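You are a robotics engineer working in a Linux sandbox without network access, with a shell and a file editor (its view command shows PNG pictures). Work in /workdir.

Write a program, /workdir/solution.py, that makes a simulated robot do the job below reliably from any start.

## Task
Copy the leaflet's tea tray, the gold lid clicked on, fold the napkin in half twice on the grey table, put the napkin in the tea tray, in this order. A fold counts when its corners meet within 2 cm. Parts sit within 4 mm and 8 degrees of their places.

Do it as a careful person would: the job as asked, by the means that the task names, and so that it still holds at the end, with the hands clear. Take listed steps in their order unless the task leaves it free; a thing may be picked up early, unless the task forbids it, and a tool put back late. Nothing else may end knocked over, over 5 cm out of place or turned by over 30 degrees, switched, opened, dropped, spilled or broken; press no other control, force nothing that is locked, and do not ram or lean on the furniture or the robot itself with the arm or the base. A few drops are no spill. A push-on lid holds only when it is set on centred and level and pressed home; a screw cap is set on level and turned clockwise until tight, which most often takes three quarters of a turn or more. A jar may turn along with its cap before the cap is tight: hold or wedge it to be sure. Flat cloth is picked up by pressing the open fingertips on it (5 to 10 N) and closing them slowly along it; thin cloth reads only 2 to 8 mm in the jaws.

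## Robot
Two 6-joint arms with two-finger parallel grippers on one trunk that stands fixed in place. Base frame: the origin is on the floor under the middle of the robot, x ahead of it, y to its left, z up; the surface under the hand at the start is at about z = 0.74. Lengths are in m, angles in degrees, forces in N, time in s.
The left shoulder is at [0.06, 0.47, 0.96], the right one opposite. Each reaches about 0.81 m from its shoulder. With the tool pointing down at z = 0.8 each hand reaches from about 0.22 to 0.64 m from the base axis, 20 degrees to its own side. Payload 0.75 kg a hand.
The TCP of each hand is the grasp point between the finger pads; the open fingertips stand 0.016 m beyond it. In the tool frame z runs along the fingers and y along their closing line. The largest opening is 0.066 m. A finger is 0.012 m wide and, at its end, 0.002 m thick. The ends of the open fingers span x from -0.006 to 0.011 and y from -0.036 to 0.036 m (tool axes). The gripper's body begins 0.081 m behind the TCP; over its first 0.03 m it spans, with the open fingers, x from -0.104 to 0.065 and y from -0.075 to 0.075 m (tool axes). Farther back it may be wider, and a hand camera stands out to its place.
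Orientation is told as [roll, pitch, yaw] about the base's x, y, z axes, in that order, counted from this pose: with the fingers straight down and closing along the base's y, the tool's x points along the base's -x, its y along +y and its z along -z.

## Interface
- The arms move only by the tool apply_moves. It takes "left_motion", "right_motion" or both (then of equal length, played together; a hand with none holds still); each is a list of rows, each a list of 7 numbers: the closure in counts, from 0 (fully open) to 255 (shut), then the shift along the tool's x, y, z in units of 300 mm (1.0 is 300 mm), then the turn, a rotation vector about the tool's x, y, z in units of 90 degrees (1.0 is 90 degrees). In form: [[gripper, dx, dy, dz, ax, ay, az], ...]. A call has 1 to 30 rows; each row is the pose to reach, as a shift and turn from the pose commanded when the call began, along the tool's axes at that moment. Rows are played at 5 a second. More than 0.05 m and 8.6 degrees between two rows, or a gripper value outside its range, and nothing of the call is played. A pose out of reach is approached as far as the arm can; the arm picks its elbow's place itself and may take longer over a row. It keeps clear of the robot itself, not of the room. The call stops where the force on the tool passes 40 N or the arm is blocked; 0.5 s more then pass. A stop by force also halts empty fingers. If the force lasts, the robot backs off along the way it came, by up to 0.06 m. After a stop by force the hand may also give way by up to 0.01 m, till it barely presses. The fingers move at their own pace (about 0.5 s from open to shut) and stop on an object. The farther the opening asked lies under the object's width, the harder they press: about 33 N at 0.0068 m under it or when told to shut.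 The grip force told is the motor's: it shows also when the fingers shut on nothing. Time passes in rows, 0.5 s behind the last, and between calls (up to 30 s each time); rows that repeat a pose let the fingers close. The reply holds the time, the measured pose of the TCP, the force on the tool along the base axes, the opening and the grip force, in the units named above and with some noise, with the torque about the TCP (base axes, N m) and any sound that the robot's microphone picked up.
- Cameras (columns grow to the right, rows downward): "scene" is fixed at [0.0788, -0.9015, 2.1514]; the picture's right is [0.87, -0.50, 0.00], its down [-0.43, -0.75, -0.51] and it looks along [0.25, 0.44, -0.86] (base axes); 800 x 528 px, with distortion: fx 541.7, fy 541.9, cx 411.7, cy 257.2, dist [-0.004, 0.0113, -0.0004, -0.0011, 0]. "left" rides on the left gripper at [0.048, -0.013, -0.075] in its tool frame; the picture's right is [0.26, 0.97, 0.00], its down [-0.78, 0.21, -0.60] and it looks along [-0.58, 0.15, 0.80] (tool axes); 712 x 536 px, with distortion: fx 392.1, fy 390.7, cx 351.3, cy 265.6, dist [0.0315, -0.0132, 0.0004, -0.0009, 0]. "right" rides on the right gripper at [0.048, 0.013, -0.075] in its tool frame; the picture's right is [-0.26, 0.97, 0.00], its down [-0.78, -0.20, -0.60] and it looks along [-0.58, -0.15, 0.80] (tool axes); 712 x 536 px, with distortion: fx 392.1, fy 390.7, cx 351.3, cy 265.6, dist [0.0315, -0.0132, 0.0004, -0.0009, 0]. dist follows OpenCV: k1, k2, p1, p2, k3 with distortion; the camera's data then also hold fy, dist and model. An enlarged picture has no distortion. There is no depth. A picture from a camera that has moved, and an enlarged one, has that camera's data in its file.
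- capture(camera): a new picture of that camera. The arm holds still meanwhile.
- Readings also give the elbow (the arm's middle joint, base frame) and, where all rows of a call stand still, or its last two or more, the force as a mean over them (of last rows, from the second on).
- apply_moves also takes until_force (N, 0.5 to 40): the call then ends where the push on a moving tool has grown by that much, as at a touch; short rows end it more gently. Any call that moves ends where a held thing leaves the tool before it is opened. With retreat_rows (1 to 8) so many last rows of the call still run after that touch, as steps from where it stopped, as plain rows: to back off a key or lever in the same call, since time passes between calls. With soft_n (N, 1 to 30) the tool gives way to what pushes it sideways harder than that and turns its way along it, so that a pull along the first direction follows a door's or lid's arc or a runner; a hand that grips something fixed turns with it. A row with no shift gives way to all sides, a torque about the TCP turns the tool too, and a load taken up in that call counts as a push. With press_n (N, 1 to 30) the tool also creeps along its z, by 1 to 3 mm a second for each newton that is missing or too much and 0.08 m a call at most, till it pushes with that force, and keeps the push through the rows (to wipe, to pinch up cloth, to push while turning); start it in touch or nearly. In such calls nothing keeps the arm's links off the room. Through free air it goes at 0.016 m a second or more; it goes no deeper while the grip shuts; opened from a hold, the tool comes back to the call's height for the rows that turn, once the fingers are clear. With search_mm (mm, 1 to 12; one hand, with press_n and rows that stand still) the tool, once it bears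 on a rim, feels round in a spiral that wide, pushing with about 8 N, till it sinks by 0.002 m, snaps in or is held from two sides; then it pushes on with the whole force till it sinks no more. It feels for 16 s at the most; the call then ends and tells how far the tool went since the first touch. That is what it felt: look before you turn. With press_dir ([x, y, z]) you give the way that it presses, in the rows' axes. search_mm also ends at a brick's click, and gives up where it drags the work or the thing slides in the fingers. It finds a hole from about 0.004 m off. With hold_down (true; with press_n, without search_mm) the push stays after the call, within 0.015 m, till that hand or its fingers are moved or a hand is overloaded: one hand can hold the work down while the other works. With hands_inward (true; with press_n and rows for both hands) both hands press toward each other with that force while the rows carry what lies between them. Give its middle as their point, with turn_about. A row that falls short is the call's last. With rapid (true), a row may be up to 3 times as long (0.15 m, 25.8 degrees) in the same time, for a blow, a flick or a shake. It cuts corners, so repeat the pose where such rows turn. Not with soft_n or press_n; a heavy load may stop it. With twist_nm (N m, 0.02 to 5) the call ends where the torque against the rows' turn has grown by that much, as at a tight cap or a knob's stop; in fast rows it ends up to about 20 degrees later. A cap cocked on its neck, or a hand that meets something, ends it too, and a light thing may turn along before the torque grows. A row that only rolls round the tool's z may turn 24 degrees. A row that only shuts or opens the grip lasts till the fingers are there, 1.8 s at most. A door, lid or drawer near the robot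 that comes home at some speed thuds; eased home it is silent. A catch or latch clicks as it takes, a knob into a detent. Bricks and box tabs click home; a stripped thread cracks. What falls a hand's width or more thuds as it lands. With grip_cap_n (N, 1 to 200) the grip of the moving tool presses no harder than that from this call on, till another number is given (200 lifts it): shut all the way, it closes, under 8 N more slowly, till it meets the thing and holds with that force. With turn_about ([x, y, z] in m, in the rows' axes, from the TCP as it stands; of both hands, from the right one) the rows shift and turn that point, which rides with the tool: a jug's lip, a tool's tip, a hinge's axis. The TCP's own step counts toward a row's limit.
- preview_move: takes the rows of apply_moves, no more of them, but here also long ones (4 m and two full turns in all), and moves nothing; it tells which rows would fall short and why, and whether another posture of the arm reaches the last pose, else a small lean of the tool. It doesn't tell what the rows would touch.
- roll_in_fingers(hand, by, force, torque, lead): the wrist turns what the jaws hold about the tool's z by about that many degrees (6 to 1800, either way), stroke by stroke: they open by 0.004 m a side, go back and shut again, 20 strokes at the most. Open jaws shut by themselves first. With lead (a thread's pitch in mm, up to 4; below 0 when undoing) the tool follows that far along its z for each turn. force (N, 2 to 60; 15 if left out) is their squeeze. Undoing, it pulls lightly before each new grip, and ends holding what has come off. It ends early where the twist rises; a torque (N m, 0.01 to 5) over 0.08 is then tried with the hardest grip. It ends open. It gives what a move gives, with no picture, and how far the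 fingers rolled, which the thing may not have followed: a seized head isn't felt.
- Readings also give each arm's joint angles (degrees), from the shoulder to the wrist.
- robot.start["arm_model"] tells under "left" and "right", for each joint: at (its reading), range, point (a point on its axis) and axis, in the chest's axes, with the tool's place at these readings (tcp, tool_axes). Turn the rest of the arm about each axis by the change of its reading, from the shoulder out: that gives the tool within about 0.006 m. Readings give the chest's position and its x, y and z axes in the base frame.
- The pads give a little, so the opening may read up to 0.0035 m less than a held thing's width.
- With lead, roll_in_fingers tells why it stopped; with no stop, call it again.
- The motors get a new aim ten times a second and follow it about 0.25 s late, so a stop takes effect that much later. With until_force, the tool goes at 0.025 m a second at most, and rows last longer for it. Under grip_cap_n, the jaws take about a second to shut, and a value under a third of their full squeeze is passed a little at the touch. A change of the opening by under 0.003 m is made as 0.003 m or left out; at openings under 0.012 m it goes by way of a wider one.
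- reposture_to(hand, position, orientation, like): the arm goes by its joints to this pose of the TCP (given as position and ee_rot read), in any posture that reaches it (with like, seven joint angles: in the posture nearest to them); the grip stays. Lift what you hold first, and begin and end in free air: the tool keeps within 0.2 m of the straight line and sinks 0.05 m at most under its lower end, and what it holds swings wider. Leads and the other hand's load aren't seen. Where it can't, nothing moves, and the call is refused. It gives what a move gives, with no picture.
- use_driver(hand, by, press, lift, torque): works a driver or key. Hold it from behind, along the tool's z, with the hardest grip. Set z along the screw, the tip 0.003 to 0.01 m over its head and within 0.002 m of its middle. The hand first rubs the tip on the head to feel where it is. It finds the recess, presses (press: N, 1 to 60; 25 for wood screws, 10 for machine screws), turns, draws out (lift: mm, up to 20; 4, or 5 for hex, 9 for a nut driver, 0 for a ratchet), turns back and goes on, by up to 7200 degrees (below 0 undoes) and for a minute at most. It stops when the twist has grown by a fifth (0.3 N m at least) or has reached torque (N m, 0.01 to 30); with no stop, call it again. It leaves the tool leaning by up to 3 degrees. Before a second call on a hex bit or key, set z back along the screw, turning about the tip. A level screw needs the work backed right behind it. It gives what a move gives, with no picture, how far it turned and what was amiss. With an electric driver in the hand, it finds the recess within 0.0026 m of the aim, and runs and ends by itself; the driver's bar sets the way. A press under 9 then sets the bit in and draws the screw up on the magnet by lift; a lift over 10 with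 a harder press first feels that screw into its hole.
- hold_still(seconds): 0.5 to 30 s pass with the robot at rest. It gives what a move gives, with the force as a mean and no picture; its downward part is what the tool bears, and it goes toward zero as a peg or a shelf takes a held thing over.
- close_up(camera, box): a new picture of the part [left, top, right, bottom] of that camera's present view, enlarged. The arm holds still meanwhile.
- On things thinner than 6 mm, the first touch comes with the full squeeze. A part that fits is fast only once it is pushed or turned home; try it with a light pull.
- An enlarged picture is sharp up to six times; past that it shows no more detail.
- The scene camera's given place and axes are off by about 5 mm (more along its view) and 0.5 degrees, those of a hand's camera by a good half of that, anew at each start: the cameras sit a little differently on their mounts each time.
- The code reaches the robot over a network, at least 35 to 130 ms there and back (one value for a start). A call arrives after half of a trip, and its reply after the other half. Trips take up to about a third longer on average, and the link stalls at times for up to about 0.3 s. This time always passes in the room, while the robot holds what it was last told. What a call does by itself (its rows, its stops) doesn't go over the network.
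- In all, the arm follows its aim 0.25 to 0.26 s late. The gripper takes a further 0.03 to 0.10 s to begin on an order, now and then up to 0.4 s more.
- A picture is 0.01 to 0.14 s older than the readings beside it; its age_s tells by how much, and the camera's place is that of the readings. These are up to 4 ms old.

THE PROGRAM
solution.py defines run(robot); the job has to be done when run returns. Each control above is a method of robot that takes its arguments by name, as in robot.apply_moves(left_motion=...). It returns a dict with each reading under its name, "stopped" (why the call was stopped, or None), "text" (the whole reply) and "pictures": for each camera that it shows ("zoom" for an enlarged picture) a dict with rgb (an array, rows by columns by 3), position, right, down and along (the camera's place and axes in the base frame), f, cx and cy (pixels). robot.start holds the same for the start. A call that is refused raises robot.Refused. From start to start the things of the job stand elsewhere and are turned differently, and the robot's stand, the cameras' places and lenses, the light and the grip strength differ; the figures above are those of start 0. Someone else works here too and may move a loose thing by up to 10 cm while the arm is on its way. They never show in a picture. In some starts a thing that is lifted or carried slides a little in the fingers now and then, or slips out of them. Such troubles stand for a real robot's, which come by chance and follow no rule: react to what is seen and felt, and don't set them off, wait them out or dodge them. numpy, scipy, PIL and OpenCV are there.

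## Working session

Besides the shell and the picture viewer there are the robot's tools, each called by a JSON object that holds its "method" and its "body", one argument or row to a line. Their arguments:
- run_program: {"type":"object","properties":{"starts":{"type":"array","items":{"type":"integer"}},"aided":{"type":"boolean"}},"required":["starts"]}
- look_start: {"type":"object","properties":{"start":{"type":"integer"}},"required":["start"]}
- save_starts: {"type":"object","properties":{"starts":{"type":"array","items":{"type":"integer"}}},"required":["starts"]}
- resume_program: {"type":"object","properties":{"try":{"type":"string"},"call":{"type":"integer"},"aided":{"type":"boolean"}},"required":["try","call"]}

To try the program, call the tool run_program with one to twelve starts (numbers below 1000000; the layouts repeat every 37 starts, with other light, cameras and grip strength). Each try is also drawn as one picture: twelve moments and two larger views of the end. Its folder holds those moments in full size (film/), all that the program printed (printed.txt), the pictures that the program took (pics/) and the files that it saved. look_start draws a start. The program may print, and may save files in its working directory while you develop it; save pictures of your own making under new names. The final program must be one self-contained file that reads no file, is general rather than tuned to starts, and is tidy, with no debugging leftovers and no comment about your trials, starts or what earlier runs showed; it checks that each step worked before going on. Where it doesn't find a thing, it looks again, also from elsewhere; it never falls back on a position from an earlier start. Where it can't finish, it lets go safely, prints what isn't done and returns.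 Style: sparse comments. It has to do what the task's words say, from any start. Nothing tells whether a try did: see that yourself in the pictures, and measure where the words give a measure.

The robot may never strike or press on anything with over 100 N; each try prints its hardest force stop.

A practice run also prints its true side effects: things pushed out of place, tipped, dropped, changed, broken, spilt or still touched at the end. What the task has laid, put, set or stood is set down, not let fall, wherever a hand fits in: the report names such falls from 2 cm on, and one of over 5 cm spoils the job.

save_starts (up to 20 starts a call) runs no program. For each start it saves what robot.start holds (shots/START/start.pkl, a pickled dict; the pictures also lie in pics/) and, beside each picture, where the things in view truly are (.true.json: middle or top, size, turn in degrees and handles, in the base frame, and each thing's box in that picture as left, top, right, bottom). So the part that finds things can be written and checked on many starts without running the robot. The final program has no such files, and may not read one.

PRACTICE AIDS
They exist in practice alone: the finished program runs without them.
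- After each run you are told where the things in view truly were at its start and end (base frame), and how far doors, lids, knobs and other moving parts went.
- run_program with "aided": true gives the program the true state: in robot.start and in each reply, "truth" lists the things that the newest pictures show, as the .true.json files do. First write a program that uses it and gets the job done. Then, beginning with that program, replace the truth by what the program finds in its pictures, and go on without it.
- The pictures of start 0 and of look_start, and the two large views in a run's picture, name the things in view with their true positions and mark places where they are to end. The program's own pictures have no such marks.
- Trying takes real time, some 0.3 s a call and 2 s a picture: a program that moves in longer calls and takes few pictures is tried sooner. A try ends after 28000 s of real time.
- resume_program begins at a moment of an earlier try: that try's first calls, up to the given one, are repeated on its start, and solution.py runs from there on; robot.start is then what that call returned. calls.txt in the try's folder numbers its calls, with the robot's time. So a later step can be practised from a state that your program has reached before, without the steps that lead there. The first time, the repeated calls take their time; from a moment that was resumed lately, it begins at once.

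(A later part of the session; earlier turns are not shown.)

```bash
cd /workdir; cat dev/util.py dev/rec.py dev/mk.sh; grep -n "^def fold1" runs/026_start12/solution.py; sed -n "$(grep -n '^def fold1' runs/026_start12/solution.py | head -1 | cut -d: -f1),\$p" runs/026_start12/solution.py
```

```text
def truth(robot,name): return [t for t in robot.truth if t['name']==name]
def zoom_at(robot,P,half):
    p=robot.start['pictures']['scene']; q=np.array([p['right'],p['down'],p['along']])@(np.array(P)-p['position'])
    c=q[:2]/q[2]*p['f']+[p['cx'],p['cy']]; h=max(half/q[2]*p['f'],44)
    c=np.clip(c,[1.5*h,h],[800-1.5*h,528-h])
    return robot.close_up(camera='scene',box=[int(c[0]-1.5*h),int(c[1]-h),int(c[0]+1.5*h),int(c[1]+h)])
def say(A,tag): LOG(tag,A.side,'tips',np.round((A.pose()[0]+A.pose()[1]@PINCH)*1000).tolist(),'open',A.read('opening'),'F',A.read('wrist_force'),'roll %.1f'%np.degrees(A.pose()[1][2,1]))
def nap(robot,tag):
    t=truth(robot,'napkin')
    if t: LOG(tag,(np.array(t[0]['own_corners'])*1000).astype(int).tolist(),t[0].get('lies_open'),t[0].get('top_z'),{k:v for k,v in t[0].items() if k not in('name','centre','corners','own_corners','lies_open','top_z','box')})
def prepare(robot):
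    b=Bench(robot); robot.bench=b; b.begin()
    b.park(b.right)
    for pt,sw in (((.38,-.12),-10),):
        b.travel(b.left,b.view_pose(b.left,at(pt,.74),.33,sw)); v=b.left.look(); f=v.fit_tray(b.tray.place,b.tray.axes,[.012,.012,.006,.02,.02,.03])
        if f.share>.48 and f.count>80: b.tray.seen(v,f); b.calibrate()
        LOG('left sees tray',round(f.share,2),f.count)
    return b
LAYOUTS={0: [0.337, 0.706, 0.357, -0.218], 1: [0.383, 0.282, 0.285, -0.044], 2: [0.38, 0.452, 0.287, -0.018], 3: [0.279, 0.757, 0.284, -0.046], 4: [0.343, 0.239, 0.342, -0.083], 5: [0.309, 0.173, 0.34, -0.089], 6: [0.373, 0.188, 0.339, -0.097], 7: [0.354, 0.223, 0.284, -0.049], 8: [0.399, 0.237, 0.283, -0.051], 9: [0.244, 0.777, 0.283, -0.054], 10: [0.37, 0.194, 0.347, -0.059], 11: [0.317, 0.157, 0.268, -0.109], 12: [0.338, 0.34, 0.348, -0.044], 13: [0.395, 0.221, 0.348, -0.051], 14: [0.339, 0.701, 0.418, -0.235], 15: [0.345, 0.694, 0.267, -0.111], 16: [0.341, 0.7, 0.318, -0.153], 17: [0.318, 0.726, 0.333, -0.118], 18: [0.359, 0.214, 0.285, -0.041], 19: [0.46, 0.352, 0.339, -0.098], 20: [0.416, 0.328, 0.287, -0.024], 21: [0.352, 0.274, 0.346, -0.061], 22: [0.334, 0.252, 0.337, -0.104], 23: [0.359, 0.213, 0.344, -0.078], 24: [0.406, 0.316, 0.349, -0.041], 25: [0.398, 0.306, 0.35, -0.033], 26: [0.377, 0.179, 0.333, -0.116], 27: [0.365, 0.204, 0.33, -0.127], 28: [0.372, 0.191, 0.267, -0.111], 29: [0.357, 0.217, 0.344, -0.072], 30: [0.334, 0.253, 0.339, -0.095], 31: [0.381, 0.17, 0.324, -0.141], 32: [0.392, 0.359, 0.347, -0.054], 33: [0.343, 0.694, 0.392, -0.244], 34: [0.359, 0.288, 0.287, -0.028], 35: [0.286, 0.752, 0.279, -0.074], 36: [0.364, 0.205, 0.274, -0.091]}
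def which(robot): return min(LAYOUTS,key=lambda i:norm(np.array(robot.start['left_position'][:2]+robot.start['right_position'][:2])-LAYOUTS[i]))
def tips(arm): p,a=arm.pose(); return p+a@PINCH
def go(arms,stops,step=.02):
    now={a:(tips(a),a.pose()[1]) for a in arms}; poses={a:[] for a in arms}
    for k,stop in enumerate(stops):
        rot={a:turn_vector(stop[a][1]@now[a][1].T) for a in arms}
        n=int(max(max(norm(stop[a][0]-now[a][0])/step,np.degrees(norm(rot[a]))/4) for a in arms))+1
        sh=np.arange(1,n+1)/n
        if k==len(stops)-1: sh=np.r_[sh[:-1],1-.4/n,1-.1/n,1]
        for a in arms:
            for s in sh:
                ax=turn(s*rot[a])@now[a][1]; p=now[a][0]+s*(stop[a][0]-now[a][0])-ax@PINCH
                if not a.reaches(p,ax): LOG('   out of reach',a.side,(p*1000).round(),round(a.span(p,ax),3),np.degrees(inverse(a.side,p,ax)).round())
                poses[a].append(a.drawn_in(p,ax))
        now=stop
    return play({a:a.aims_for(poses[a]) for a in arms})
def corners_from(N,arm,cs,mid):
    o=Outline(N.bench); o.add(arm.look()); out=[]
    for c in cs:
        near=o.rim[norm(o.rim-c)<.05]; f=None
        if len(near):
            f=near[np.argmax(near@(c-mid))]
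            if norm(f-c)>.04 or np.any(norm(o.unseen-f)<.008): f=None
        LOG('  corner',None if f is None else ((f-c)*1000).round()); out.append(c if f is None else f)
    return np.array(out)
def gaps(robot,tag):
    t=truth(robot,'napkin')
    if t and 'own_corners' in t[0]:
        k=np.array(t[0]['own_corners'])*1000; LOG(tag,'GAPS',[(k[j]-k[i]).round().astype(int).tolist() for i,j in((0,3),(1,2),(0,1),(3,2))],'open',t[0].get('lies_open'),'top',t[0].get('top_z'))
def pinch(robot,P,AX,op,force,shift=None):
    arms=list(P)
    for a in arms: a.open_to(op)
    go(arms,[{a:(at(P[a],CLOTH_Z+.03),AX[a]) for a in arms},{a:(at(P[a],CLOTH_Z+.009),AX[a]) for a in arms}],.015)
    for a in arms: a.settle(at(P[a],CLOTH_Z+.008)-AX[a]@PINCH,AX[a],.002,2); say(a,'over')
    rows={}
    for a in arms:
        rows[a.side+'_motion']=[[float(a.grip+(255-a.grip)*t),*(AX[a].T@(np.zeros(3) if shift is None else shift)*t/.3).tolist(),0,0,0] for t in np.r_[[0]*8,np.linspace(0,1,14),1,1,1]]; a.grip=255.
    arms[0].note(robot.apply_moves(**rows,press_n=force,press_dir=unit(sum(AX[a].T@-UP for a in arms)).round(3).tolist()))
    for a in arms: a.guess_aim(); say(a,'pinched')
    go(arms,[{a:(at(P[a]+(0 if shift is None else shift[:2]),CLOTH_Z+.025),AX[a]) for a in arms}],.008)
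    for a in arms: a.resync(); say(a,'lifted')
def release(arms):
    for w in (.012,.025,.04,.055):
        for a in arms: a.open_to(w)
        play({a:[a.aim] for a in arms})
SCENES={12:(-0.3769,1.0848),49:(0.3934,-0.9767),86:(-0.6427,0.8131),123:(0.0127,-1.225),160:(-0.4568,0.7088),197:(0.0865,-1.0333),234:(0.0844,-0.0973),271:(0.0328,0.0136)}
def which12(robot):
    if 'scene' not in robot.start['pictures']: return 49
    return min(SCENES,key=lambda i:norm(np.array(robot.start['pictures']['scene']['position'][:2])-SCENES[i]))
def own(robot):
    t=truth(robot,'napkin'); return np.array(t[0]['own_corners']) if t and 'own_corners' in t[0] else None
def tilted(a,T,ax,d):
    """axes tilted about the hand line as little as reach needs"""
    n=np.cross(UP,at(d,0))
    for t in sorted(range(-60,61,3),key=abs):
        r=turn(n*np.radians(t))@ax
        if a.reaches(T-r@PINCH,r,.004):
            if t: LOG("   tilted",a.side,t)
            return T,r
    return T,ax

LEN=.343
def squeeze(robot,arms,A,D,w0,w1,force,still=7,rows=14,rollto=0.,sh=.5):
    """press and change the opening from w0 to w1; the finger on the +D side stays"""
    pd=unit(sum(A[a].T@-UP for a in arms)).round(3).tolist(); n=np.cross(UP,D); t0=0
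    for _ in range(4):
        ts=np.r_[[t0]*still,np.linspace(t0,1,max(int(rows*(1-t0)),2)),1,1]
        ang=lambda t:np.radians(rollto)*min(2*t,1)
        R={a.side+'_motion':[[float(255*(1-(w0+(w1-w0)*t)/.066)),*(A[a].T@D*(w0-w1)*sh*(t-t0)/.3).tolist(),*(A[a].T@-n*(ang(t)-ang(t0))/(np.pi/2)).tolist()] for t in ts] for a in arms}
        r=arms[0].note(robot.apply_moves(**R,press_n=force,press_dir=pd))
        if 'out of reach' in r['text']: LOG('   SHORT',[l for l in r['text'].split('\n') if 'out of reach' in l])
        if not r['stopped']: break
        t0=ts[min(int(r['stopped'].split('row ')[1].split()[0]),len(ts))-1]; still=2
    for a in arms: a.open_to(w1); a.guess_aim()
def pinch4(robot,E,AX,d,e,op,force,roll=0.,rollto=0.,sh=.5):
    arms=list(E); D=at(d,0); n=np.cross(UP,D)
    A={a:turn(-n*np.radians(roll))@AX[a] for a in arms}
    P={a:E[a]+d*(e+op/2) for a in arms}
    for a in arms: a.open_to(op)
    go(arms,[{a:(at(P[a],CLOTH_Z+.025),A[a]) for a in arms},{a:(at(P[a],CLOTH_Z+.011),A[a]) for a in arms}],.015)
    for a in arms: a.settle(at(P[a],CLOTH_Z+.010)-A[a]@PINCH,A[a],.0015,2)
    squeeze(robot,arms,A,D,op,0,force,rollto=rollto,sh=sh)
    info={a:'d %d z %d roll %.1f'%(1000*(tips(a)[:2]-E[a])@d,1000*tips(a)[2],np.degrees(np.arcsin(a.pose()[1][2,1]*np.sign(a.pose()[1][:,1]@D)))) for a in arms}
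    T={a:tips(a)[:2] for a in arms}
    go(arms,[{a:(at(T[a],CLOTH_Z+.02),AX[a]) for a in arms}],.008)
    for a in arms: a.resync()
    go(arms,[{a:(at(T[a]+.015*d,CLOTH_Z+.06),AX[a]) for a in arms}],.012)
    for a in arms:
        a.look(); k=own(robot); t=tips(a)
        rel=[] if k is None else [[int(1000*(c-t)@D),int(1000*(c-t)@n),int(1000*(c-t)[2])] for c in k if norm((c-t)[:2])<.11]
        LOG('PINCH',a.side,'e %.0f roll %.1f+%.0f op %.0f F %.0f |'%(e*1000,roll,rollto,op*1000,force),info[a],'| open',a.read('opening'),rel)
    return T
def unpinch(robot,T,AX,d,op,force,mode='press',tilt=15):
    arms=list(T); D=at(d,0); n=np.cross(UP,D); lean=lambda a,t:turn(n*np.radians(t))@AX[a]
    go(arms,[{a:(at(T[a]-.006*d,CLOTH_Z+.032),lean(a,tilt)) for a in arms}],.01)
    if mode=='press':
        go(arms,[{a:(at(T[a]-.002*d,CLOTH_Z+.018),lean(a,tilt)) for a in arms},{a:(at(T[a],CLOTH_Z+.008),AX[a]) for a in arms}],.008)
        for a in arms: a.look()
        nap(robot,'  down')
        squeeze(robot,arms,AX,D,0,op,force,still=5,rows=10)
    else:
        for a in arms: a.look()
        for a in arms: a.open_to(.066)
        play({a:[a.aim] for a in arms})
    for a in arms: a.look(); say(a,'  unpinched')
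    nap(robot,'  unpinched')
    go(arms,[{a:(at(tips(a),CLOTH_Z+.04),AX[a]) for a in arms}],.012)
    for a in arms: a.open_to(.066); a.resync()
def zlay(robot,N,arms,off,AX,O,d,g,tag,side=.02):
    D=at(d,0); n=np.cross(UP,D)[:2]; hang=LEN-g; base={a:O+off[a]*n for a in arms}
    def pose(s,z): return {a:tilted(a,at(base[a]+s*d,.74+z),AX[a],d) for a in arms}
    go(arms,[pose(-.015,hang+.025)],.015)
    arms[0].look(); nap(robot,tag+' hang')
    go(arms,[pose(.02,hang+.003),pose(.06,hang-.025),pose(.125,hang-.095)],.012)
    low={}
    for a in arms:
        s=np.sign(off[a]); want=base[a]+s*side*n
        o=Outline(N.bench); o.add(arms[a is arms[0]].look()); near=o.rim[norm(o.rim-want)<.06]
        f=near[np.argmax(near@(s*n-d))] if len(near) else want
        un=bool(len(o.unseen) and np.any(norm(o.unseen-f)<.006))
        LOG('  low corner',a.side,(f*1000).round(),'off',((f-want)*1000).round(),'unseen',un); low[a]=want if un else f
    nap(robot,tag+' look')
    go(arms,[pose(LEN/2+.035,hang-LEN/2-.012)],.012)
    w=unit(low[arms[1]]-low[arms[0]])*np.sign(off[arms[1]]); m=(low[arms[0]]+low[arms[1]])/2
    base={a:m+off[a]*w for a in arms}; H=LEN/2-g; d=np.array([w[1],-w[0]])
    go(arms,[pose(g+H*.7,H*.8),pose(g+H*.3,H*.55)],.012)
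    return {a:base[a]+g*d for a in arms},d


import pickle, traceback
def LOG(*a): print(*a)
class Recorder:
    def __init__(s,robot):
        s.r=robot; s.start=robot.start; s.Refused=robot.Refused; s.last=dict(robot.start); s.log=[]; s.truth=robot.start.get('truth'); s.n=0; s.bench=None
        s.add('start',{},robot.start)
    def add(s,name,kw,r):
        d=dict(r); d['pictures']={c:dict(p,rgb=cv2.imencode('.png',p['rgb'])[1].tobytes()) for c,p in (r.get('pictures') or {}).items()}
        if s.bench: d['arms']={a.side:(a.bias.copy(),a.camera,a.grey,a.held and (a.held.kind.name,a.held.local)) for a in s.bench.arms}
        d['n']=s.n
        s.log.append((name,kw,d,{k:v for k,v in s.last.items() if k not in('pictures','text','truth','arm_model')}))
    def __getattr__(s,name):
        def f(**kw):
            s.n+=1
            r=getattr(s.r,name)(**kw); s.add(name,kw,r)
            if 'left_position' in r: s.last=r
            if r.get('truth'): s.truth=r['truth']
            if r.get('stopped'): LOG('   call',s.n,'STOPPED',r['stopped'])
            for x in r.get('text','').split('\n'):
                if 'out of reach' in x or 'leant' in x: LOG('   call',s.n,'SHORT',x)
            for k in r:
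                if 'sound' in k or 'heard' in k: LOG('   call',s.n,k,r[k])
            return r
        return f
    def mark(s,tag,data): s.log.append(('mark',tag,{'data':data},{}))
    def save(s): pickle.dump(s.log,open('log.pkl','wb'))
def run(robot):
    global LOG
    rec=Recorder(robot); out=open('log.txt','w')
    def LOG(*a): print('[%d %.0f]'%(rec.n,rec.last['time']),*a,file=out,flush=True)
    try: main(rec)
    except Exception: LOG(traceback.format_exc()); print(traceback.format_exc()[-600:])
    finally: rec.save()
#!/bin/bash
cd /workdir; cat src/[a-e]_*.py dev/rec.py dev/util.py dev/$1.py > solution.py; python -c "import ast;ast.parse(open('solution.py').read())"
1445:def fold1(robot,b,speed,xe=.47,y0=.078,centre=0):
def fold1(robot,b,speed,xe=.47,y0=.078,centre=0):
    N=Napkin(b); R,L=b.right,b.left
    c=N.survey([(.45,.1),(.45,-.1)]).corners(); LOG('corners',(c*1000).round().tolist()); nap(robot,'truth')
    u=unit(c[1]+c[2]-c[0]-c[3]); v=np.array([-u[1],u[0]]); hd=np.degrees(np.arctan2(u[1],u[0]))
    arms=[R,L]; S={R:1,L:-1}; C={R:c[:2],L:c[2:]}; P={}
    AX={a:hand_axes(hd+S[a]*90,14) for a in arms}
    b.park(L); b.park(R)
    for a in arms: C[a]=refine(outline_from(b,a,C[a],hd+S[a]*90),C[a],c.mean(0)); P[a]=C[a].mean(0)+S[a]*.015*v
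    skew=(C[R][1]-C[R][0]+C[L][0]-C[L][1])@unit(P[L]-P[R])/2; LOG('skew',skew)
    T=mpinch(robot,P,AX,.053,7); half=norm(T[L]-T[R])/2
    go(arms,[{a:tilted(a,at(T[a],.74+HANG+.03),AX[a],X) for a in arms}],.012)
    lay(robot,arms,{a:np.array([xe,y0-S[a]*half]) for a in arms},{a:hand_axes(S[a]*90,14) for a in arms},-X,.215,[(0,.165),(.085,.151),(.125,.122),(.17,.072)],speed,8,'1')
    b.park(R); b.park(L); mid=np.array([xe-.07,y0]); zoom_at(robot,at(mid,.75),.16); gaps(robot,'FOLD 1'); nap(robot,'  ')
    o=outline_from(b,R,mid+box_corners((-.086,-.172),(.086,-.02)),30); b.park(R); outline_from(b,L,mid+box_corners((-.086,-.02),(.086,.172)),0,o)
    c=o.corners(); LOG('corners',(c*1000).round().tolist(),'unseen',len(o.unseen))
    v=unit(c[2]+c[3]-c[0]-c[1]); u=np.array([v[1],-v[0]]); hd=np.degrees(np.arctan2(u[1],u[0]))
    m=(c[1]+c[2])/2; band=(o.rim[abs((o.rim-m)@v)<.03]-m)@u; far=np.median(band[band>-.08]); near=np.median(band[band<-.08]); LOG('  edges',far,near)
    ends=(o.rim[abs((o.rim-m)@u-near-.02)<.015]-m)@v; side=(ends.max()+ends.min())/2+centre; LOG('  side',side)
    return m+u*near+v*side,m+u*far,u,v,hd

def main(robot):
    b=prepare(robot); R,L=b.right,b.left; arms=[R,L]; S={R:1,L:-1}
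    rng=np.random.default_rng(int(abs(robot.start['pictures'].get('scene',{'position':[.1]})['position'][0])*1e4)+7)
    lean=33; ninset=.0075; inset=.016; centre=0; sweep2=.02
    depth=rng.choice([.034,.04,.045]); roll=rng.choice([0,2.5,4]); op=.053
    speed=rng.choice([.014,.03,.05,.08])
    LOG('VARIANT speed',speed,'depth',depth,'roll',roll)
    near,far,u,v,hd=fold1(robot,b,speed,centre=centre)
    P={R:near+u*ninset,L:far-u*inset}; AX={R:hand_axes(hd,lean),L:hand_axes(hd,6)}; LOG('P',[(P[a]*1000).round() for a in arms])
    for a in (L,R): b.travel(a,(at(P[a],.80)-AX[a]@PINCH,AX[a])); a.resync(); a.look()
    T=mpinch(robot,P,AX,op,{R:7,L:9},CLOTH_Z+.008); half=norm(T[L]-T[R])/2; mid=(T[L]+T[R])/2
    go(arms,[{a:(at(T[a],.785),AX[a]) for a in arms}],.012)
    go(arms,[{a:tilted(a,at(T[a]+.02*Y,.74+HANG+.035),AX[a],Y) for a in arms}],.012)
    lay(robot,arms,{a:np.array([mid[0]-S[a]*half,-.045]) for a in arms},{R:hand_axes(0,lean),L:hand_axes(0,8)},Y,.225,[(0,.166),(.085,.152),(.125,.125),(.17,.075)],speed,0,'2',sweep=sweep2)
    go(arms,[{a:(tips(a)+[0,-S[a]*.05,.03],a.pose()[1]) for a in arms}],.02)
    b.park(R); b.park(L); mid=np.array([mid[0],.025]); zoom_at(robot,at(mid,.75),.11); gaps(robot,'FOLD 2'); nap(robot,'  ')
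    transfer(robot,b,mid,depth,roll)
def transfer(robot,b,mid,depth,tilt,lift=.04):
    R=b.right
    o=outline_from(b,R,mid+box_corners((-.1,-.1),(.1,.1)),60); c=o.corners(); LOG('corners',(c*1000).round().tolist(),'unseen',len(o.unseen))
    u=unit(c[1]-c[0]); v=np.array([-u[1],u[0]]); hd=np.degrees(np.arctan2(u[1],u[0])); E=(c[0]+c[1])/2
    band=(o.rim[abs((o.rim-E)@u)<.02]-E)@v; E=E+v*np.median(band[band<.08]); op=depth+.016
    ax=turn(at(u,0)*np.radians(tilt))@hand_axes(hd,10)
    P=at(E+(depth-op/2)*v,CLOTH_Z+.003); R.open_to(op)
    b.travel(R,(P+.05*UP-ax@PINCH,ax)); R.resync(); R.look()
    go([R],[{R:(P+.016*UP,ax)}],.012); R.settle(P+.012*UP-ax@PINCH,ax,.0012,2); go([R],[{R:(P+.001*UP,ax)}],.003)
    press([R],{R:5}); R.look(); say(R,'  pressed'); gaps(robot,'3 pressed')
    p0,a0=forward(R.side,R.aim); n=11; rows=[]; inner=tips(R)[:2]+v*op/2
    for t in np.arange(0,n+1)/n:
        rows.append([float(255*(1-op*(1-t)/.066)),*(a0.T@at(v,0)*(op/2-.002)*min(t+1.5/n,1)/.3).tolist(),0,0,0])
    R.grip=255.; R.feel(rows); say(R,'PINCH 3'); LOG('  inner moved',((tips(R)[:2]+v*R.read('opening')/2-inner)*1000).round(1)); R.look(); gaps(robot,'3 pinched'); T=tips(R)[:2]
    go([R],[{R:(at(T,.76),ax)}],.008); R.resync()
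    go([R],[{R:(at(T-.01*v,.74+lift),ax)}],.012); R.look(); say(R,'  half'); zoom_at(robot,at(mid,.76),.11); gaps(robot,'3 half')
    basin=b.tray.place[:2]-.043*X; rim=b.tray.place[1]+.15; end=basin-Y*(.105-depth); roll=lambda t:turn(np.radians([t,0,0]))@hand_axes(0,10); ax=roll(max(tilt,15))
    go([R],[{R:(np.array([basin[0],min(rim+.03,T[1]-.05),.74+lift]),ax)},{R:(np.array([basin[0],rim-.06,.745+lift]),ax)}],.01); R.look(); zoom_at(robot,np.array([basin[0],rim,.76]),.12); gaps(robot,'3 rim')
    go([R],[{R:(at(end+.04*Y,.746+lift*.8),ax)},{R:(at(end,.76),roll(30))}],.01); R.look(); gaps(robot,'3 laid')
    R.set_opening(.018); go([R],[{R:(at(end-depth*Y,.775),roll(30))},{R:(at(end-(depth+.01)*Y,.82),roll(20))}],.008)
    R.open_to(.066); R.move((R.pose()[0]+[0,-.05,.1],R.pose()[1])); R.look(); zoom_at(robot,at(basin,.75),.12); gaps(robot,'END'); nap(robot,'  ')
```

View /workdir/dev/n051.jpg

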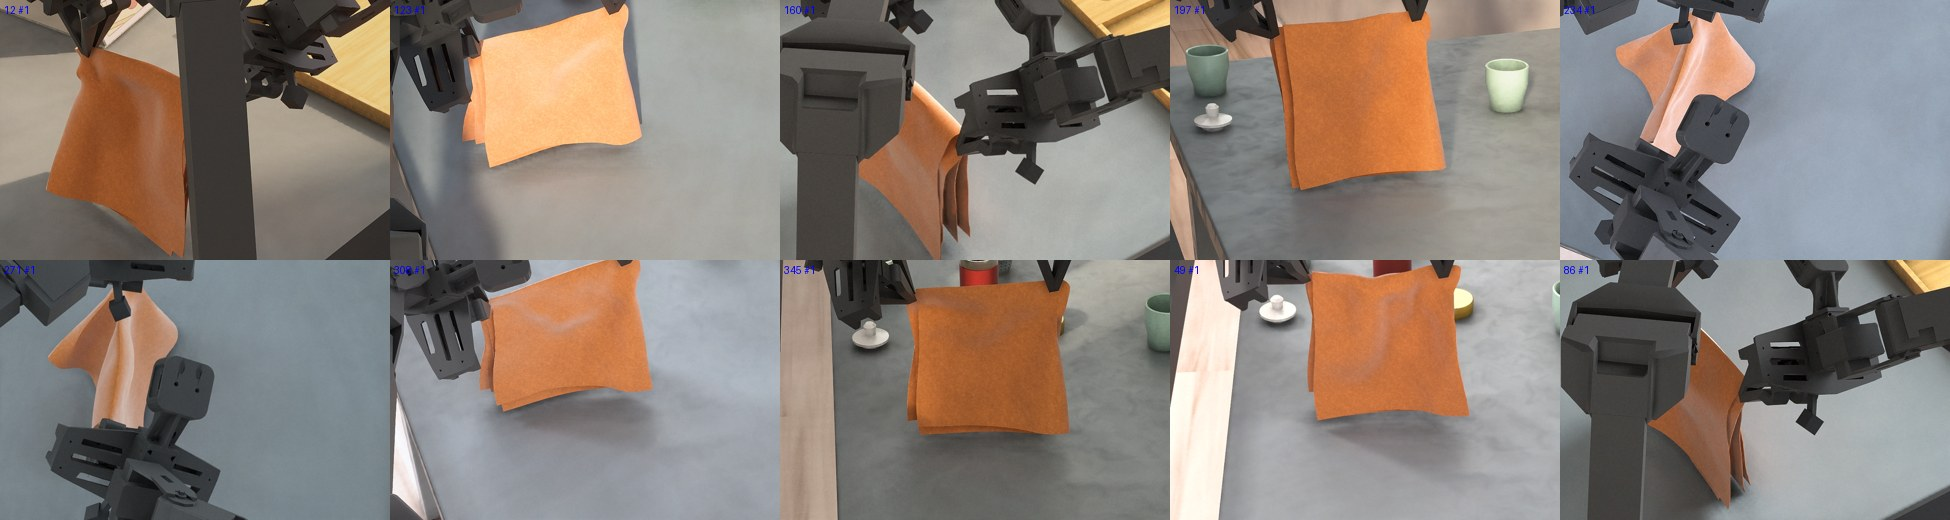

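```bash
cd /workdir; sed -n "$(grep -n '^def mpinch' runs/026_start12/solution.py | tail -1 | cut -d: -f1),1444p" runs/026_start12/solution.py; grep -n "HANG" runs/026_start12/solution.py | head -3; cat runs/026_start49/log.txt | cut -c1-220
```

```text
def mpinch(robot,P,AX,op,force,z=CLOTH_Z,shift=None,step=.0052):
    arms=list(P)
    for a in arms: a.open_to(op)
    go(arms,[{a:(at(P[a],z+.03),AX[a]) for a in arms},{a:(at(P[a],z+.009),AX[a]) for a in arms}],.015)
    for a in arms: a.settle(at(P[a],z+.007)-AX[a]@PINCH,AX[a],.0012,2)
    go(arms,[{a:(at(P[a],CLOTH_Z+.002),AX[a]) for a in arms}],.003)
    shut(robot,arms,op,force if isinstance(force,dict) else {a:force for a in arms},shift,step)
    for a in arms: st(a,'PINCH',at(P[a],CLOTH_Z)); a.floor=tips(a)[2]-.001-.005*abs(AX[a][2,0])
    arms[0].look(); nap(robot,'  pinched'); gaps(robot,'  pinched')
    T={a:tips(a)[:2] for a in arms}
    go(arms,[{a:(at(T[a],CLOTH_Z+.02),AX[a]) for a in arms}],.006)
    for a in arms: a.resync()
    return T

def lay(robot,arms,end,AX,back,L,prof,speed,tilt,tag,sweep=.024):
    n=np.cross(at(back,0),UP); prof=np.array(prof+[(L,.014+.004*(tag=='2'))])
    def one(a,s,z,t=0): return tilted(a,at(end[a]+(L-s)*back,a.floor+z),turn(n*np.radians(t))@AX[a],back,True)
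    def pose(s,z,t=0): return {a:one(a,s,z,t) for a in arms}
    go(arms,[pose(0,prof[0,1]+.02),pose(0,prof[0,1])],.012)
    if tag=='2':
        zoom_at(robot,at(end[arms[0]]+.15*back+.07*X,.82),.13); gaps(robot,tag+' hang'); nap(robot,'  ')
    else: arms[0].look(); nap(robot,'  1 hang')
    for a in arms: say(a,'  hang')
    run=np.r_[0,np.cumsum(norm(np.diff(prof,axis=0)))]; k=int(np.ceil((run[-1]-.012)/speed))
    d=np.r_[np.linspace(0,run[-1]-.012,k+1)[1:],run[-1]-.003,run[-1]]
    ps=[pose(np.interp(x,run,prof[:,0]),np.interp(x,run,prof[:,1]),tilt*max(2*x/run[-1]-1,0)) for x in d]
    aims={a:a.aims_for([a.drawn_in(p[a][0]-p[a][1]@PINCH,p[a][1]) for p in ps]) for a in arms}
    t0=arms[0].readings['time']
    r=arms[0].note(robot.apply_moves(**{a.side+'_motion':[a.row_for(q) for q in aims[a]] for a in arms},rapid=True))
    LOG('  lay rows',len(ps),'time',round(r['time']-t0,2))
    for a in arms:
        a.aim=aims[a][-1]
        if r['stopped']: a.guess_aim()
    for a in arms[:1+(tag=='2')]: a.look(); say(a,'  laid')
    gaps(robot,tag+' laid')
    for a in arms: a.open_to(.018)
    play({a:[a.aim] for a in arms})
    go(arms,[pose(L+sweep,.018+.006*(tag=='2'),tilt),pose(L+sweep+.004,.04)],.008)
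    for a in arms: a.open_to(.066); a.resync()
def tilted(a,T,ax,d,quiet=False):
    n=np.cross(UP,at(d,0))
    for t in sorted(range(-60,61,1),key=abs):
        r=turn(n*np.radians(t))@ax
        if a.reaches(T-r@PINCH,r,.004): return T,r
    LOG('   no tilt reaches',a.side,T.round(3))
    return T,ax
def outline_from(b,arm,points,heading,o=None):
    pts=np.c_[points,[CLOTH_Z]*len(points)]; mid=pts.mean(0); view=arm.view; best=None
    room=cv2.distanceTransform(view.clear.astype(np.uint8),cv2.DIST_L2,3)
    for distance in (.16,.2,.25,.3,.36,.42):
        for sw in range(-120,121,15):
            pose=b.view_pose(arm,mid,distance,sw)
            if not pose: continue
            eye,axes=compose(pose,arm.camera); local=(pts-eye)@axes
            spots=np.clip(local[:,:2]/np.maximum(local[:,2:],.01)*view.f+view.centre,0,np.array(room.shape[::-1])-1).astype(int)
            margin=(room[spots[:,1],spots[:,0]]*norm(local)/view.f).min()
            cost=max(.025-margin,0)*200+(norm(local)/unit(eye-pts)[:,2]).max()*5+abs(arm.bearing(mid)+sw-heading)/150
            if best is None or cost<best[0]: best=cost,pose,distance,sw,margin
    LOG('  view',arm.side,best[2:])
    arm.open_to(.066); b.travel(arm,best[1]); arm.resync(); o=o or Outline(b); o.add(arm.look()); return o
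def refine(o,cs,mid):
    out=[]
    for c in cs:
        near=o.rim[norm(o.rim-c)<.04]; f=near[np.argmax(near@(c-mid))] if len(near) else None
        if f is not None and len(o.unseen) and np.any(norm(o.unseen-f)<.008): f=None
        LOG('  corner',None if f is None else ((f-c)*1000).round()); out.append(c if f is None else f)
    return np.array(out)


1359:HANG=.157
1455:    go(arms,[{a:tilted(a,at(T[a],.74+HANG+.03),AX[a],X) for a in arms}],.012)
1477:    go(arms,[{a:tilted(a,at(T[a]+.02*Y,.74+HANG+.035),AX[a],Y) for a in arms}],.012)
[15 29] left sees tray 0.88 451
[15 29] VARIANT speed 0.05 depth 0.04 roll 2.5
[25 44] corners [[284.0, -74.0], [624.0, -72.0], [618.0, 266.0], [280.0, 270.0]]
[25 44] truth [[283, 267, 741], [283, -77, 741], [624, -84, 741], [625, 260, 741]] 1.0 0.742 {}
[26 47]   view right (0.25, 45, np.float64(0.04219559241284214))
[28 50]   corner [2. 4.]
[28 50]   corner [0. 2.]
[28 50]   view left (0.25, -60, np.float64(0.028326644654629286))
[30 54]   corner None
[30 54]   corner [-2. -4.]
[30 54] skew -0.007850831235833316
[36 70] PINCH right off [-0.6  4.6  7.1] roll -0.5 op 0.0053 [-0.8, 0.8, 13.2]
[36 70] PINCH left off [ 0.  -1.7  2.4] roll 0.2 op 0.0044 [-0.1, 0.8, 13.2]
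[37 70]   pinched [[304, 267, 741], [307, -77, 741], [605, -82, 741], [604, 262, 741]] 0.91 0.758 {}
[37 70]   pinched GAPS [[300, -5, 0], [298, -5, 0], [3, -344, 0], [1, -344, 0]] open 0.91 top 0.758
[41 81]   1 hang [[265, 251, 753], [250, -92, 750], [272, -101, 750], [284, 240, 754]] 0.12 0.919 {}
[41 81]   hang right tips [255.0, -72.0, 911.0] open 0.0022 F [-0.2, -0.5, 2.1] roll 0.1
[41 81]   hang left tips [254.0, 228.0, 907.0] open 0.002 F [-0.8, -0.8, 1.8] roll 0.2
[42 83]   lay rows 8 time 2.4
[43 83]   laid right tips [469.0, -72.0, 761.0] open 0.0022 F [-5.8, -3.5, 0.7] roll 7.9
[43 83] 1 laid GAPS [[4, -9, -1], [2, -9, -1], [-5, -343, 0], [-7, -343, 0]] open 0.51 top 0.768
[48 94] FOLD 1 GAPS [[4, -9, -1], [2, -9, -1], [-5, -343, 0], [-7, -343, 0]] open 0.54 top 0.756
[48 94]    [[328, 251, 742], [323, -92, 742], [325, -101, 741], [332, 242, 741]] 0.54 0.756 {}
[48 94]   view right (0.42, -15, np.float64(0.028265226228880773))
[51 100]   view left (0.42, 30, np.float64(0.03598653107404353))
[53 103] corners [[328.0, -98.0], [494.0, -96.0], [492.0, 242.0], [322.0, 252.0]] unseen 0
[53 103]   edges -0.006999526819200432 -0.17715081497896645
[53 103]   side 0.006801865762844278
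[53 103] P [array([323.,  78.]), array([470.,  73.])]
[62 124] PINCH right off [4.  5.4 9.8] roll 0.6 op 0.0046 [-1.4, -2.7, 10.7]
[62 124] PINCH left off [-2.6 -6.8  2.5] roll -0.6 op 0.0055 [-1.5, -1.6, 13.4]
[63 124]   pinched [[336, 239, 741], [328, -71, 742], [328, -75, 741], [332, 226, 741]] 0.44 0.79 {}
[63 124]   pinched GAPS [[-4, -13, 0], [0, -4, -1], [-8, -310, 1], [-4, -301, 0]] open 0.44 top 0.79
[64 125]    call 64 STOPPED stopped in row 5 (right hand): the held thing left the tool; the commanded pose is now the measured one
[70 135] 2 hang GAPS [[20, -4, -2], [7, 3, 0], [9, -45, -7], [-4, -38, -5]] open 0.1 top 0.92
[70 135]    [[325, 205, 756], [334, 160, 749], [341, 163, 749], [345, 201, 754]] 0.1 0.92 {}
[70 135]   hang right tips [327.0, 181.0, 915.0] open 0.0015 F [-1.2, -6.4, 0.9] roll 28.0
[70 135]   hang left tips [468.0, 181.0, 908.0] open 0.0022 F [1.0, 0.1, 1.5] roll 0.1
[71 138]   lay rows 8 time 2.4
[72 138]   laid right tips [327.0, -46.0, 766.0] open 0.0015 F [1.8, 5.5, -3.1] roll -0.0
[73 138]   laid left tips [467.0, -45.0, 761.0] open 0.0022 F [-6.6, 6.9, 2.0] roll -16.7
[73 138] 2 laid GAPS [[17, -4, 1], [1, 5, 0], [23, -9, 0], [7, 0, -1]] open 0.25 top 0.772
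[79 154] FOLD 2 GAPS [[16, -4, 1], [1, 5, 0], [23, -9, 0], [8, 0, -1]] open 0.27 top 0.772
[79 154]    [[317, 103, 741], [340, 94, 741], [341, 99, 741], [333, 99, 742]] 0.27 0.772 {}
[79 154]   view right (0.42, 45, np.float64(0.033328231924207856))
[81 158] corners [[328.0, -58.0], [488.0, -54.0], [482.0, 116.0], [314.0, 106.0]] unseen 0
[89 170]   pressed right tips [409.0, -45.0, 749.0] open 0.0559 F [-1.2, -1.7, 9.6] roll 2.6
[89 170] 3 pressed GAPS [[16, -5, 1], [2, 5, 0], [22, -10, 0], [8, 0, -1]] open 0.26 top 0.772
[90 173] PINCH 3 right tips [413.0, -25.0, 749.0] open 0.0117 F [-2.6, -7.2, 10.6] roll 2.4
[90 173]   inner moved [ 4.8 -2.4]
[91 173] 3 pinched GAPS [[17, -2, 1], [1, 5, 0], [24, -7, 0], [8, 0, -1]] open 0.24 top 0.774
[95 177]   half right tips [411.0, -36.0, 779.0] open 0.011 F [4.1, 5.3, -2.1] roll 2.1
[96 177] 3 half GAPS [[18, 3, 1], [1, 5, 0], [25, -1, 0], [8, 1, -1]] open 0.25 top 0.791
[99 182] 3 rim GAPS [[21, 16, 1], [2, 5, 0], [27, 11, 0], [8, 0, -1]] open 0.26 top 0.795
[101 186] 3 laid GAPS [[22, 16, 1], [2, 3, 0], [26, 13, 0], [6, 0, -1]] open 0.28 top 0.774
[106 193] END GAPS [[23, 18, 1], [2, 2, 0], [27, 16, 0], [6, 0, -1]] open 0.28 top 0.774
[106 193]    [[301, -209, 747], [328, -193, 747], [330, -191, 747], [324, -191, 748]] 0.28 0.774 {}
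```

```bash
cd /workdir; for s in 12 49 86 123 160 197 234 271 308 345; do echo "== $s"; grep -E "VARIANT|GAPS" runs/026_start$s/log.txt | grep -vE " 3 " | cut -c1-130; done; cat dev/pt.py dev/zs.py dev/pk.py
```

```text
== 12
[15 27] VARIANT speed 0.05 depth 0.034 roll 2.5
[38 69]   pinched GAPS [[298, -9, 0], [299, -9, 0], [-5, -344, 0], [-4, -344, 0]] open 0.91 top 0.757
[44 82] 1 laid GAPS [[3, -8, -1], [4, -9, -1], [-9, -342, 0], [-8, -343, 0]] open 0.5 top 0.77
[49 92] FOLD 1 GAPS [[3, -8, -1], [4, -9, -1], [-9, -342, 0], [-8, -343, 0]] open 0.54 top 0.756
[65 125]   pinched GAPS [[0, -6, -1], [0, -3, 0], [-1, -304, -1], [-1, -301, 0]] open 0.45 top 0.779
[70 135] 2 hang GAPS [[16, -3, -10], [4, 4, -2], [29, -35, -11], [17, -28, -3]] open 0.11 top 0.927
[73 138] 2 laid GAPS [[20, 6, 0], [7, 8, 0], [33, -15, 0], [20, -13, 0]] open 0.26 top 0.778
[79 149] FOLD 2 GAPS [[21, 5, 0], [7, 8, 0], [34, -15, 0], [20, -12, 0]] open 0.29 top 0.765
[106 192] END GAPS [[24, 14, 0], [8, 7, 0], [37, -5, 0], [21, -12, 0]] open 0.29 top 0.77
== 49
[15 29] VARIANT speed 0.05 depth 0.04 roll 2.5
[37 70]   pinched GAPS [[300, -5, 0], [298, -5, 0], [3, -344, 0], [1, -344, 0]] open 0.91 top 0.758
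[43 83] 1 laid GAPS [[4, -9, -1], [2, -9, -1], [-5, -343, 0], [-7, -343, 0]] open 0.51 top 0.768
[48 94] FOLD 1 GAPS [[4, -9, -1], [2, -9, -1], [-5, -343, 0], [-7, -343, 0]] open 0.54 top 0.756
[63 124]   pinched GAPS [[-4, -13, 0], [0, -4, -1], [-8, -310, 1], [-4, -301, 0]] open 0.44 top 0.79
[70 135] 2 hang GAPS [[20, -4, -2], [7, 3, 0], [9, -45, -7], [-4, -38, -5]] open 0.1 top 0.92
[73 138] 2 laid GAPS [[17, -4, 1], [1, 5, 0], [23, -9, 0], [7, 0, -1]] open 0.25 top 0.772
[79 154] FOLD 2 GAPS [[16, -4, 1], [1, 5, 0], [23, -9, 0], [8, 0, -1]] open 0.27 top 0.772
[106 193] END GAPS [[23, 18, 1], [2, 2, 0], [27, 16, 0], [6, 0, -1]] open 0.28 top 0.774
== 86
[15 26] VARIANT speed 0.08 depth 0.045 roll 2.5
[38 70]   pinched GAPS [[300, -6, 0], [299, -6, 0], [0, -344, 0], [-1, -344, 0]] open 0.91 top 0.757
[44 83] 1 laid GAPS [[3, -8, -1], [4, -9, -1], [-9, -343, 0], [-8, -344, 0]] open 0.51 top 0.769
[49 93] FOLD 1 GAPS [[3, -8, -1], [5, -9, -1], [-9, -343, 0], [-7, -344, 0]] open 0.53 top 0.755
[67 123]   pinched GAPS [[7, -3, 0], [2, -1, 0], [-3, -304, 0], [-8, -302, 0]] open 0.45 top 0.765
[72 134] 2 hang GAPS [[20, 0, -7], [-1, 7, -6], [16, -36, -4], [-5, -29, -3]] open 0.1 top 0.917
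[75 136] 2 laid GAPS [[18, 3, 1], [3, 13, 0], [13, -10, 0], [-2, 0, -1]] open 0.24 top 0.776
[81 147] FOLD 2 GAPS [[18, 2, 1], [3, 13, 0], [13, -11, 0], [-2, 0, -1]] open 0.26 top 0.772
[107 185] END GAPS [[25, 7, 1], [6, 9, 0], [17, -1, 0], [-2, 1, -1]] open 0.27 top 0.777
== 123
[17 32] VARIANT speed 0.03 depth 0.045 roll 4.0
[41 76]   pinched GAPS [[296, -7, 0], [301, -7, 0], [-3, -344, 0], [2, -344, 0]] open 0.91 top 0.757
[47 89] 1 laid GAPS [[2, -8, -1], [5, -8, 0], [-9, -344, -1], [-6, -344, 0]] open 0.51 top 0.77
[52 100] FOLD 1 GAPS [[2, -8, -1], [6, -8, 0], [-10, -344, -1], [-6, -344, 0]] open 0.53 top 0.754
[69 138]   pinched GAPS [[5, -5, 0], [2, -3, 0], [-8, -304, 0], [-11, -302, 0]] open 0.44 top 0.769
[76 149] 2 hang GAPS [[14, -2, -8], [0, 1, -6], [18, -38, -3], [4, -35, -1]] open 0.11 top 0.922
[79 152] 2 laid GAPS [[13, 4, -1], [-5, 13, 0], [23, -13, -2], [5, -4, -1]] open 0.23 top 0.779
[85 164] FOLD 2 GAPS [[13, 3, -1], [-5, 13, 1], [23, -13, -3], [5, -3, -1]] open 0.26 top 0.782
[112 206] END GAPS [[23, 13, 1], [0, 13, 0], [28, -1, 0], [5, -1, -1]] open 0.27 top 0.772
== 160
[17 32] VARIANT speed 0.014 depth 0.034 roll 4.0
[36 72]   pinched GAPS [[297, -9, 0], [300, -9, 0], [-6, -344, 0], [-3, -344, 0]] open 0.91 top 0.757
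[42 87] 1 laid GAPS [[1, -8, -1], [3, -8, -1], [-10, -344, 0], [-8, -344, 0]] open 0.51 top 0.769
[47 98] FOLD 1 GAPS [[1, -8, -1], [4, -8, -1], [-11, -344, 0], [-8, -344, 0]] open 0.53 top 0.755
[63 130]   pinched GAPS [[1, -8, -1], [3, -5, 0], [-8, -303, -1], [-6, -300, 0]] open 0.46 top 0.773
[68 140] 2 hang GAPS [[4, -3, 5], [10, 8, -14], [6, -41, 13], [12, -30, -6]] open 0.1 top 0.922
[71 145] 2 laid GAPS [[1, -20, 0], [11, 57, 0], [5, -84, 0], [15, -7, 0]] open 0.26 top 0.775
[77 156] FOLD 2 GAPS [[-2, -20, 0], [11, 56, 0], [2, -82, 0], [15, -6, 0]] open 0.28 top 0.769
[104 192] END GAPS [[9, 0, 0], [13, 30, 0], [11, -32, 0], [15, -2, 0]] open 0.27 top 0.776
== 197
[15 26] VARIANT speed 0.03 depth 0.034 roll 0.0
[38 67]   pinched GAPS [[301, -7, 0], [299, -7, 0], [-1, -344, 0], [-3, -344, 0]] open 0.91 top 0.757
[44 81] 1 laid GAPS [[2, -7, -1], [4, -8, 0], [-11, -343, -1], [-9, -344, 0]] open 0.51 top 0.769
[49 91] FOLD 1 GAPS [[2, -7, -1], [5, -8, 0], [-12, -343, -1], [-9, -344, 0]] open 0.53 top 0.755
[67 124]   pinched GAPS [[-3, -14, 0], [3, -5, 0], [-8, -313, 0], [-2, -304, 0]] open 0.44 top 0.783
[72 134] 2 hang GAPS [[4, -6, 2], [-8, 5, 1], [5, -23, -6], [-7, -12, -7]] open 0.11 top 0.918
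[75 137] 2 laid GAPS [[7, -5, -1], [-11, 8, 1], [16, -16, -2], [-2, -3, 0]] open 0.24 top 0.776
[81 148] FOLD 2 GAPS [[5, -8, 0], [-10, 8, 1], [14, -19, -1], [-1, -3, 0]] open 0.26 top 0.768
[107 191] END GAPS [[15, 10, -1], [-8, 3, 1], [22, 6, -2], [-1, -1, 0]] open 0.26 top 0.779
== 234
[15 25] VARIANT speed 0.05 depth 0.034 roll 4.0
[39 68]   pinched GAPS [[297, -7, 0], [300, -7, 0], [-4, -344, 0], [-1, -344, 0]] open 0.91 top 0.757
[45 81] 1 laid GAPS [[1, -9, -1], [7, -9, 0], [-7, -344, -1], [-1, -344, 0]] open 0.5 top 0.769
[50 91] FOLD 1 GAPS [[2, -9, -1], [7, -9, 0], [-6, -344, -1], [-1, -344, 0]] open 0.54 top 0.756
[68 124]   pinched GAPS [[3, -9, -1], [6, -8, 0], [2, -302, -1], [5, -301, 0]] open 0.45 top 0.784
[73 134] 2 hang GAPS [[10, 0, -7], [1, -1, -12], [14, -32, 3], [5, -33, -2]] open 0.11 top 0.921
[76 136] 2 laid GAPS [[15, 0, 0], [-6, 18, 1], [27, -20, -1], [6, -2, 0]] open 0.24 top 0.782
[82 147] FOLD 2 GAPS [[15, 1, 0], [-6, 18, 1], [27, -19, -1], [6, -2, 0]] open 0.27 top 0.775
[108 188] END GAPS [[52, 70, -18], [-3, 18, 0], [62, 51, -19], [7, -1, -1]] open 0.31 top 0.774
== 271
[15 27] VARIANT speed 0.014 depth 0.034 roll 0.0
[36 69]   pinched GAPS [[296, -10, 0], [300, -10, 0], [-7, -344, 0], [-3, -344, 0]] open 0.91 top 0.757
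[42 84] 1 laid GAPS [[4, -8, 0], [5, -8, 0], [-14, -343, 0], [-13, -343, 0]] open 0.5 top 0.768
[47 94] FOLD 1 GAPS [[5, -8, 0], [5, -8, 0], [-13, -343, 0], [-13, -343, 0]] open 0.53 top 0.755
[63 132]   pinched GAPS [[-1, -10, 0], [2, -4, 0], [-9, -310, 0], [-6, -304, 0]] open 0.45 top 0.776
[68 142] 2 hang GAPS [[7, -2, 2], [-7, 6, 0], [26, -53, -7], [12, -45, -9]] open 0.11 top 0.918
[71 147] 2 laid GAPS [[7, -5, 1], [0, 17, -1], [23, -51, 0], [16, -29, -2]] open 0.25 top 0.773
[77 158] FOLD 2 GAPS [[7, -6, 2], [0, 18, 0], [23, -53, 0], [16, -29, -2]] open 0.28 top 0.765
[104 200] END GAPS [[22, 9, 0], [2, 9, 1], [36, -4, -1], [16, -4, 0]] open 0.27 top 0.774
== 308
[15 26] VARIANT speed 0.05 depth 0.04 roll 4.0
[39 69]   pinched GAPS [[299, -8, 0], [300, -8, 0], [-3, -344, 0], [-2, -344, 0]] open 0.91 top 0.757
[45 82] 1 laid GAPS [[5, -8, 0], [5, -9, 0], [-7, -343, 0], [-7, -344, 0]] open 0.5 top 0.768
[50 92] FOLD 1 GAPS [[5, -8, 0], [6, -9, 0], [-8, -343, 0], [-7, -344, 0]] open 0.54 top 0.755
[66 131]   pinched GAPS [[5, -7, 0], [4, -6, 0], [-4, -302, 0], [-5, -301, 0]] open 0.43 top 0.783
[71 141] 2 hang GAPS [[11, -1, -6], [6, 0, -13], [10, -30, 5], [5, -29, -2]] open 0.1 top 0.922
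[74 144] 2 laid GAPS [[12, 2, 0], [3, 18, 0], [14, -17, -1], [5, -1, -1]] open 0.24 top 0.778
[80 155] FOLD 2 GAPS [[12, 2, -1], [3, 19, 0], [14, -17, -2], [5, 0, -1]] open 0.27 top 0.774
[107 194] END GAPS [[13, 15, -1], [4, 18, 0], [15, -4, -2], [6, -1, -1]] open 0.28 top 0.779
== 345
[21 44] VARIANT speed 0.08 depth 0.045 roll 4.0
[43 86]   pinched GAPS [[297, -9, 0], [300, -9, 0], [-5, -344, 0], [-2, -344, 0]] open 0.91 top 0.757
[49 98] 1 laid GAPS [[5, -10, 0], [6, -9, -1], [-5, -344, 1], [-4, -343, 0]] open 0.5 top 0.769
[54 109] FOLD 1 GAPS [[6, -10, 0], [6, -9, -1], [-4, -344, 1], [-4, -343, 0]] open 0.53 top 0.757
[69 140]   pinched GAPS [[6, -7, 0], [2, -7, -1], [-3, -303, 1], [-7, -303, 0]] open 0.46 top 0.766
[74 150] 2 hang GAPS [[20, -6, -7], [1, 0, -11], [11, -16, 3], [-8, -10, -1]] open 0.1 top 0.922
[77 152] 2 laid GAPS [[18, 1, 1], [7, 31, 0], [9, -30, 0], [-2, 0, -1]] open 0.25 top 0.777
[83 163] FOLD 2 GAPS [[17, 1, 1], [7, 30, 0], [9, -29, 0], [-1, 0, -1]] open 0.27 top 0.766
[110 202] END GAPS [[28, 12, 1], [12, 20, 0], [8, -5, 0], [-8, 3, -1]] open 0.27 top 0.777
import sys,pickle,re,subprocess
# pt.py out cols width crop RUN starts "from-tag" count [cams]: the pictures from the log line with that tag on
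out,cols,w,crop,run,starts,tag,count=sys.argv[1:9]; cams=sys.argv[9] if len(sys.argv)>9 else 'lrz'; spec=[]
for s in starts.split(','):
    n=[int(l[1:].split()[0]) for l in open(f'/workdir/runs/{run}_start{s}/log.txt') if re.search(tag,l)]
    if not n: continue
    L=pickle.load(open(f'/workdir/runs/{run}_start{s}/log.pkl','rb'))
    ns=[d['n'] for name,kw,d,l in L if name in('capture','close_up') and d.get('n',0)>=n[0] and any(c[0] in cams for c in d['pictures'])][:int(count)]
    spec.append(f'{run}_{s}:'+','.join(map(str,ns)))
subprocess.run(['python','/workdir/dev/pk.py',out,cols,w,crop]+spec)
# zs.py out run idx[,idx] [cols width]: the idx-th zoom pictures of every start of a run
import sys,glob
from PIL import Image,ImageDraw
out,run,idx=sys.argv[1:4]; cols=int(sys.argv[4]) if len(sys.argv)>4 else 5; W=int(sys.argv[5]) if len(sys.argv)>5 else 390; H=W*2//3
ims=[]
for i in map(int,idx.split(',')):
    for d in sorted(glob.glob(f'/workdir/runs/{run}_start*')):
        z=sorted(glob.glob(d+'/pics/*_zoom.png'))
        im=Image.open(z[i]).convert('RGB').resize((W,H)) if -len(z)<=i<len(z) else Image.new('RGB',(W,H))
        ImageDraw.Draw(im).text((4,4),d.split('start')[-1]+' #%d'%i,fill=(0,0,255)); ims.append(im)
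m=Image.new('RGB',(cols*W,-(-len(ims)//cols)*H))
for i,im in enumerate(ims): m.paste(im,(i%cols*W,i//cols*H))
m.save(out,quality=88)
import sys,pickle,cv2,numpy as np
# pk.py out cols width crop(x0,y0,x1,y1 or -) run:lo-hi[:cam] ...
out,cols,w,crop=sys.argv[1],int(sys.argv[2]),int(sys.argv[3]),sys.argv[4]; ims=[]
for spec in sys.argv[5:]:
    p=spec.split(':'); L=pickle.load(open('/workdir/runs/%s/log.pkl'%p[0].replace('_','_start'),'rb'))
    ns=[n for r in p[1].split(',') for n in range(int(r.split('-')[0]),int(r.split('-')[-1])+1)]
    for name,kw,d,l in L:
        if d.get('n') in ns and name in('capture','close_up'):
            for c,pic in d['pictures'].items():
                if len(p)>2 and c[0] not in p[2]: continue
                im=cv2.imdecode(np.frombuffer(pic['rgb'],np.uint8),1)[:,:,::-1]
                if crop!='-' and c!='zoom': x0,y0,x1,y1=map(int,crop.split(',')); im=im[y0:y1,x0:x1]
                h=int(w*.75); s=min(w/im.shape[1],h/im.shape[0]); im=cv2.resize(im,None,fx=s,fy=s,interpolation=cv2.INTER_AREA if s<1 else cv2.INTER_CUBIC)
                t=np.zeros((h,w,3),np.uint8); t[:min(h,im.shape[0]),:min(w,im.shape[1])]=im[:h,:w]; cv2.putText(t,'%s %d %s'%(p[0],d['n'],c[0]),(4,14),0,.45,(255,0,0),1); ims.append(t)
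while len(ims)%cols: ims.append(np.zeros_like(ims[0]))
cv2.imwrite(out,np.vstack([np.hstack(ims[i:i+cols]) for i in range(0,len(ims),cols)]),[1,90]); print(len(ims))
```

```bash
cd /workdir; python dev/pt.py dev/n052.jpg 4 490 - 026 49,86,123,197,234,308 "laid right tips \[3" 2 lr; python dev/zs.py dev/n053.jpg 026 2 5 390
```

```text
12
```

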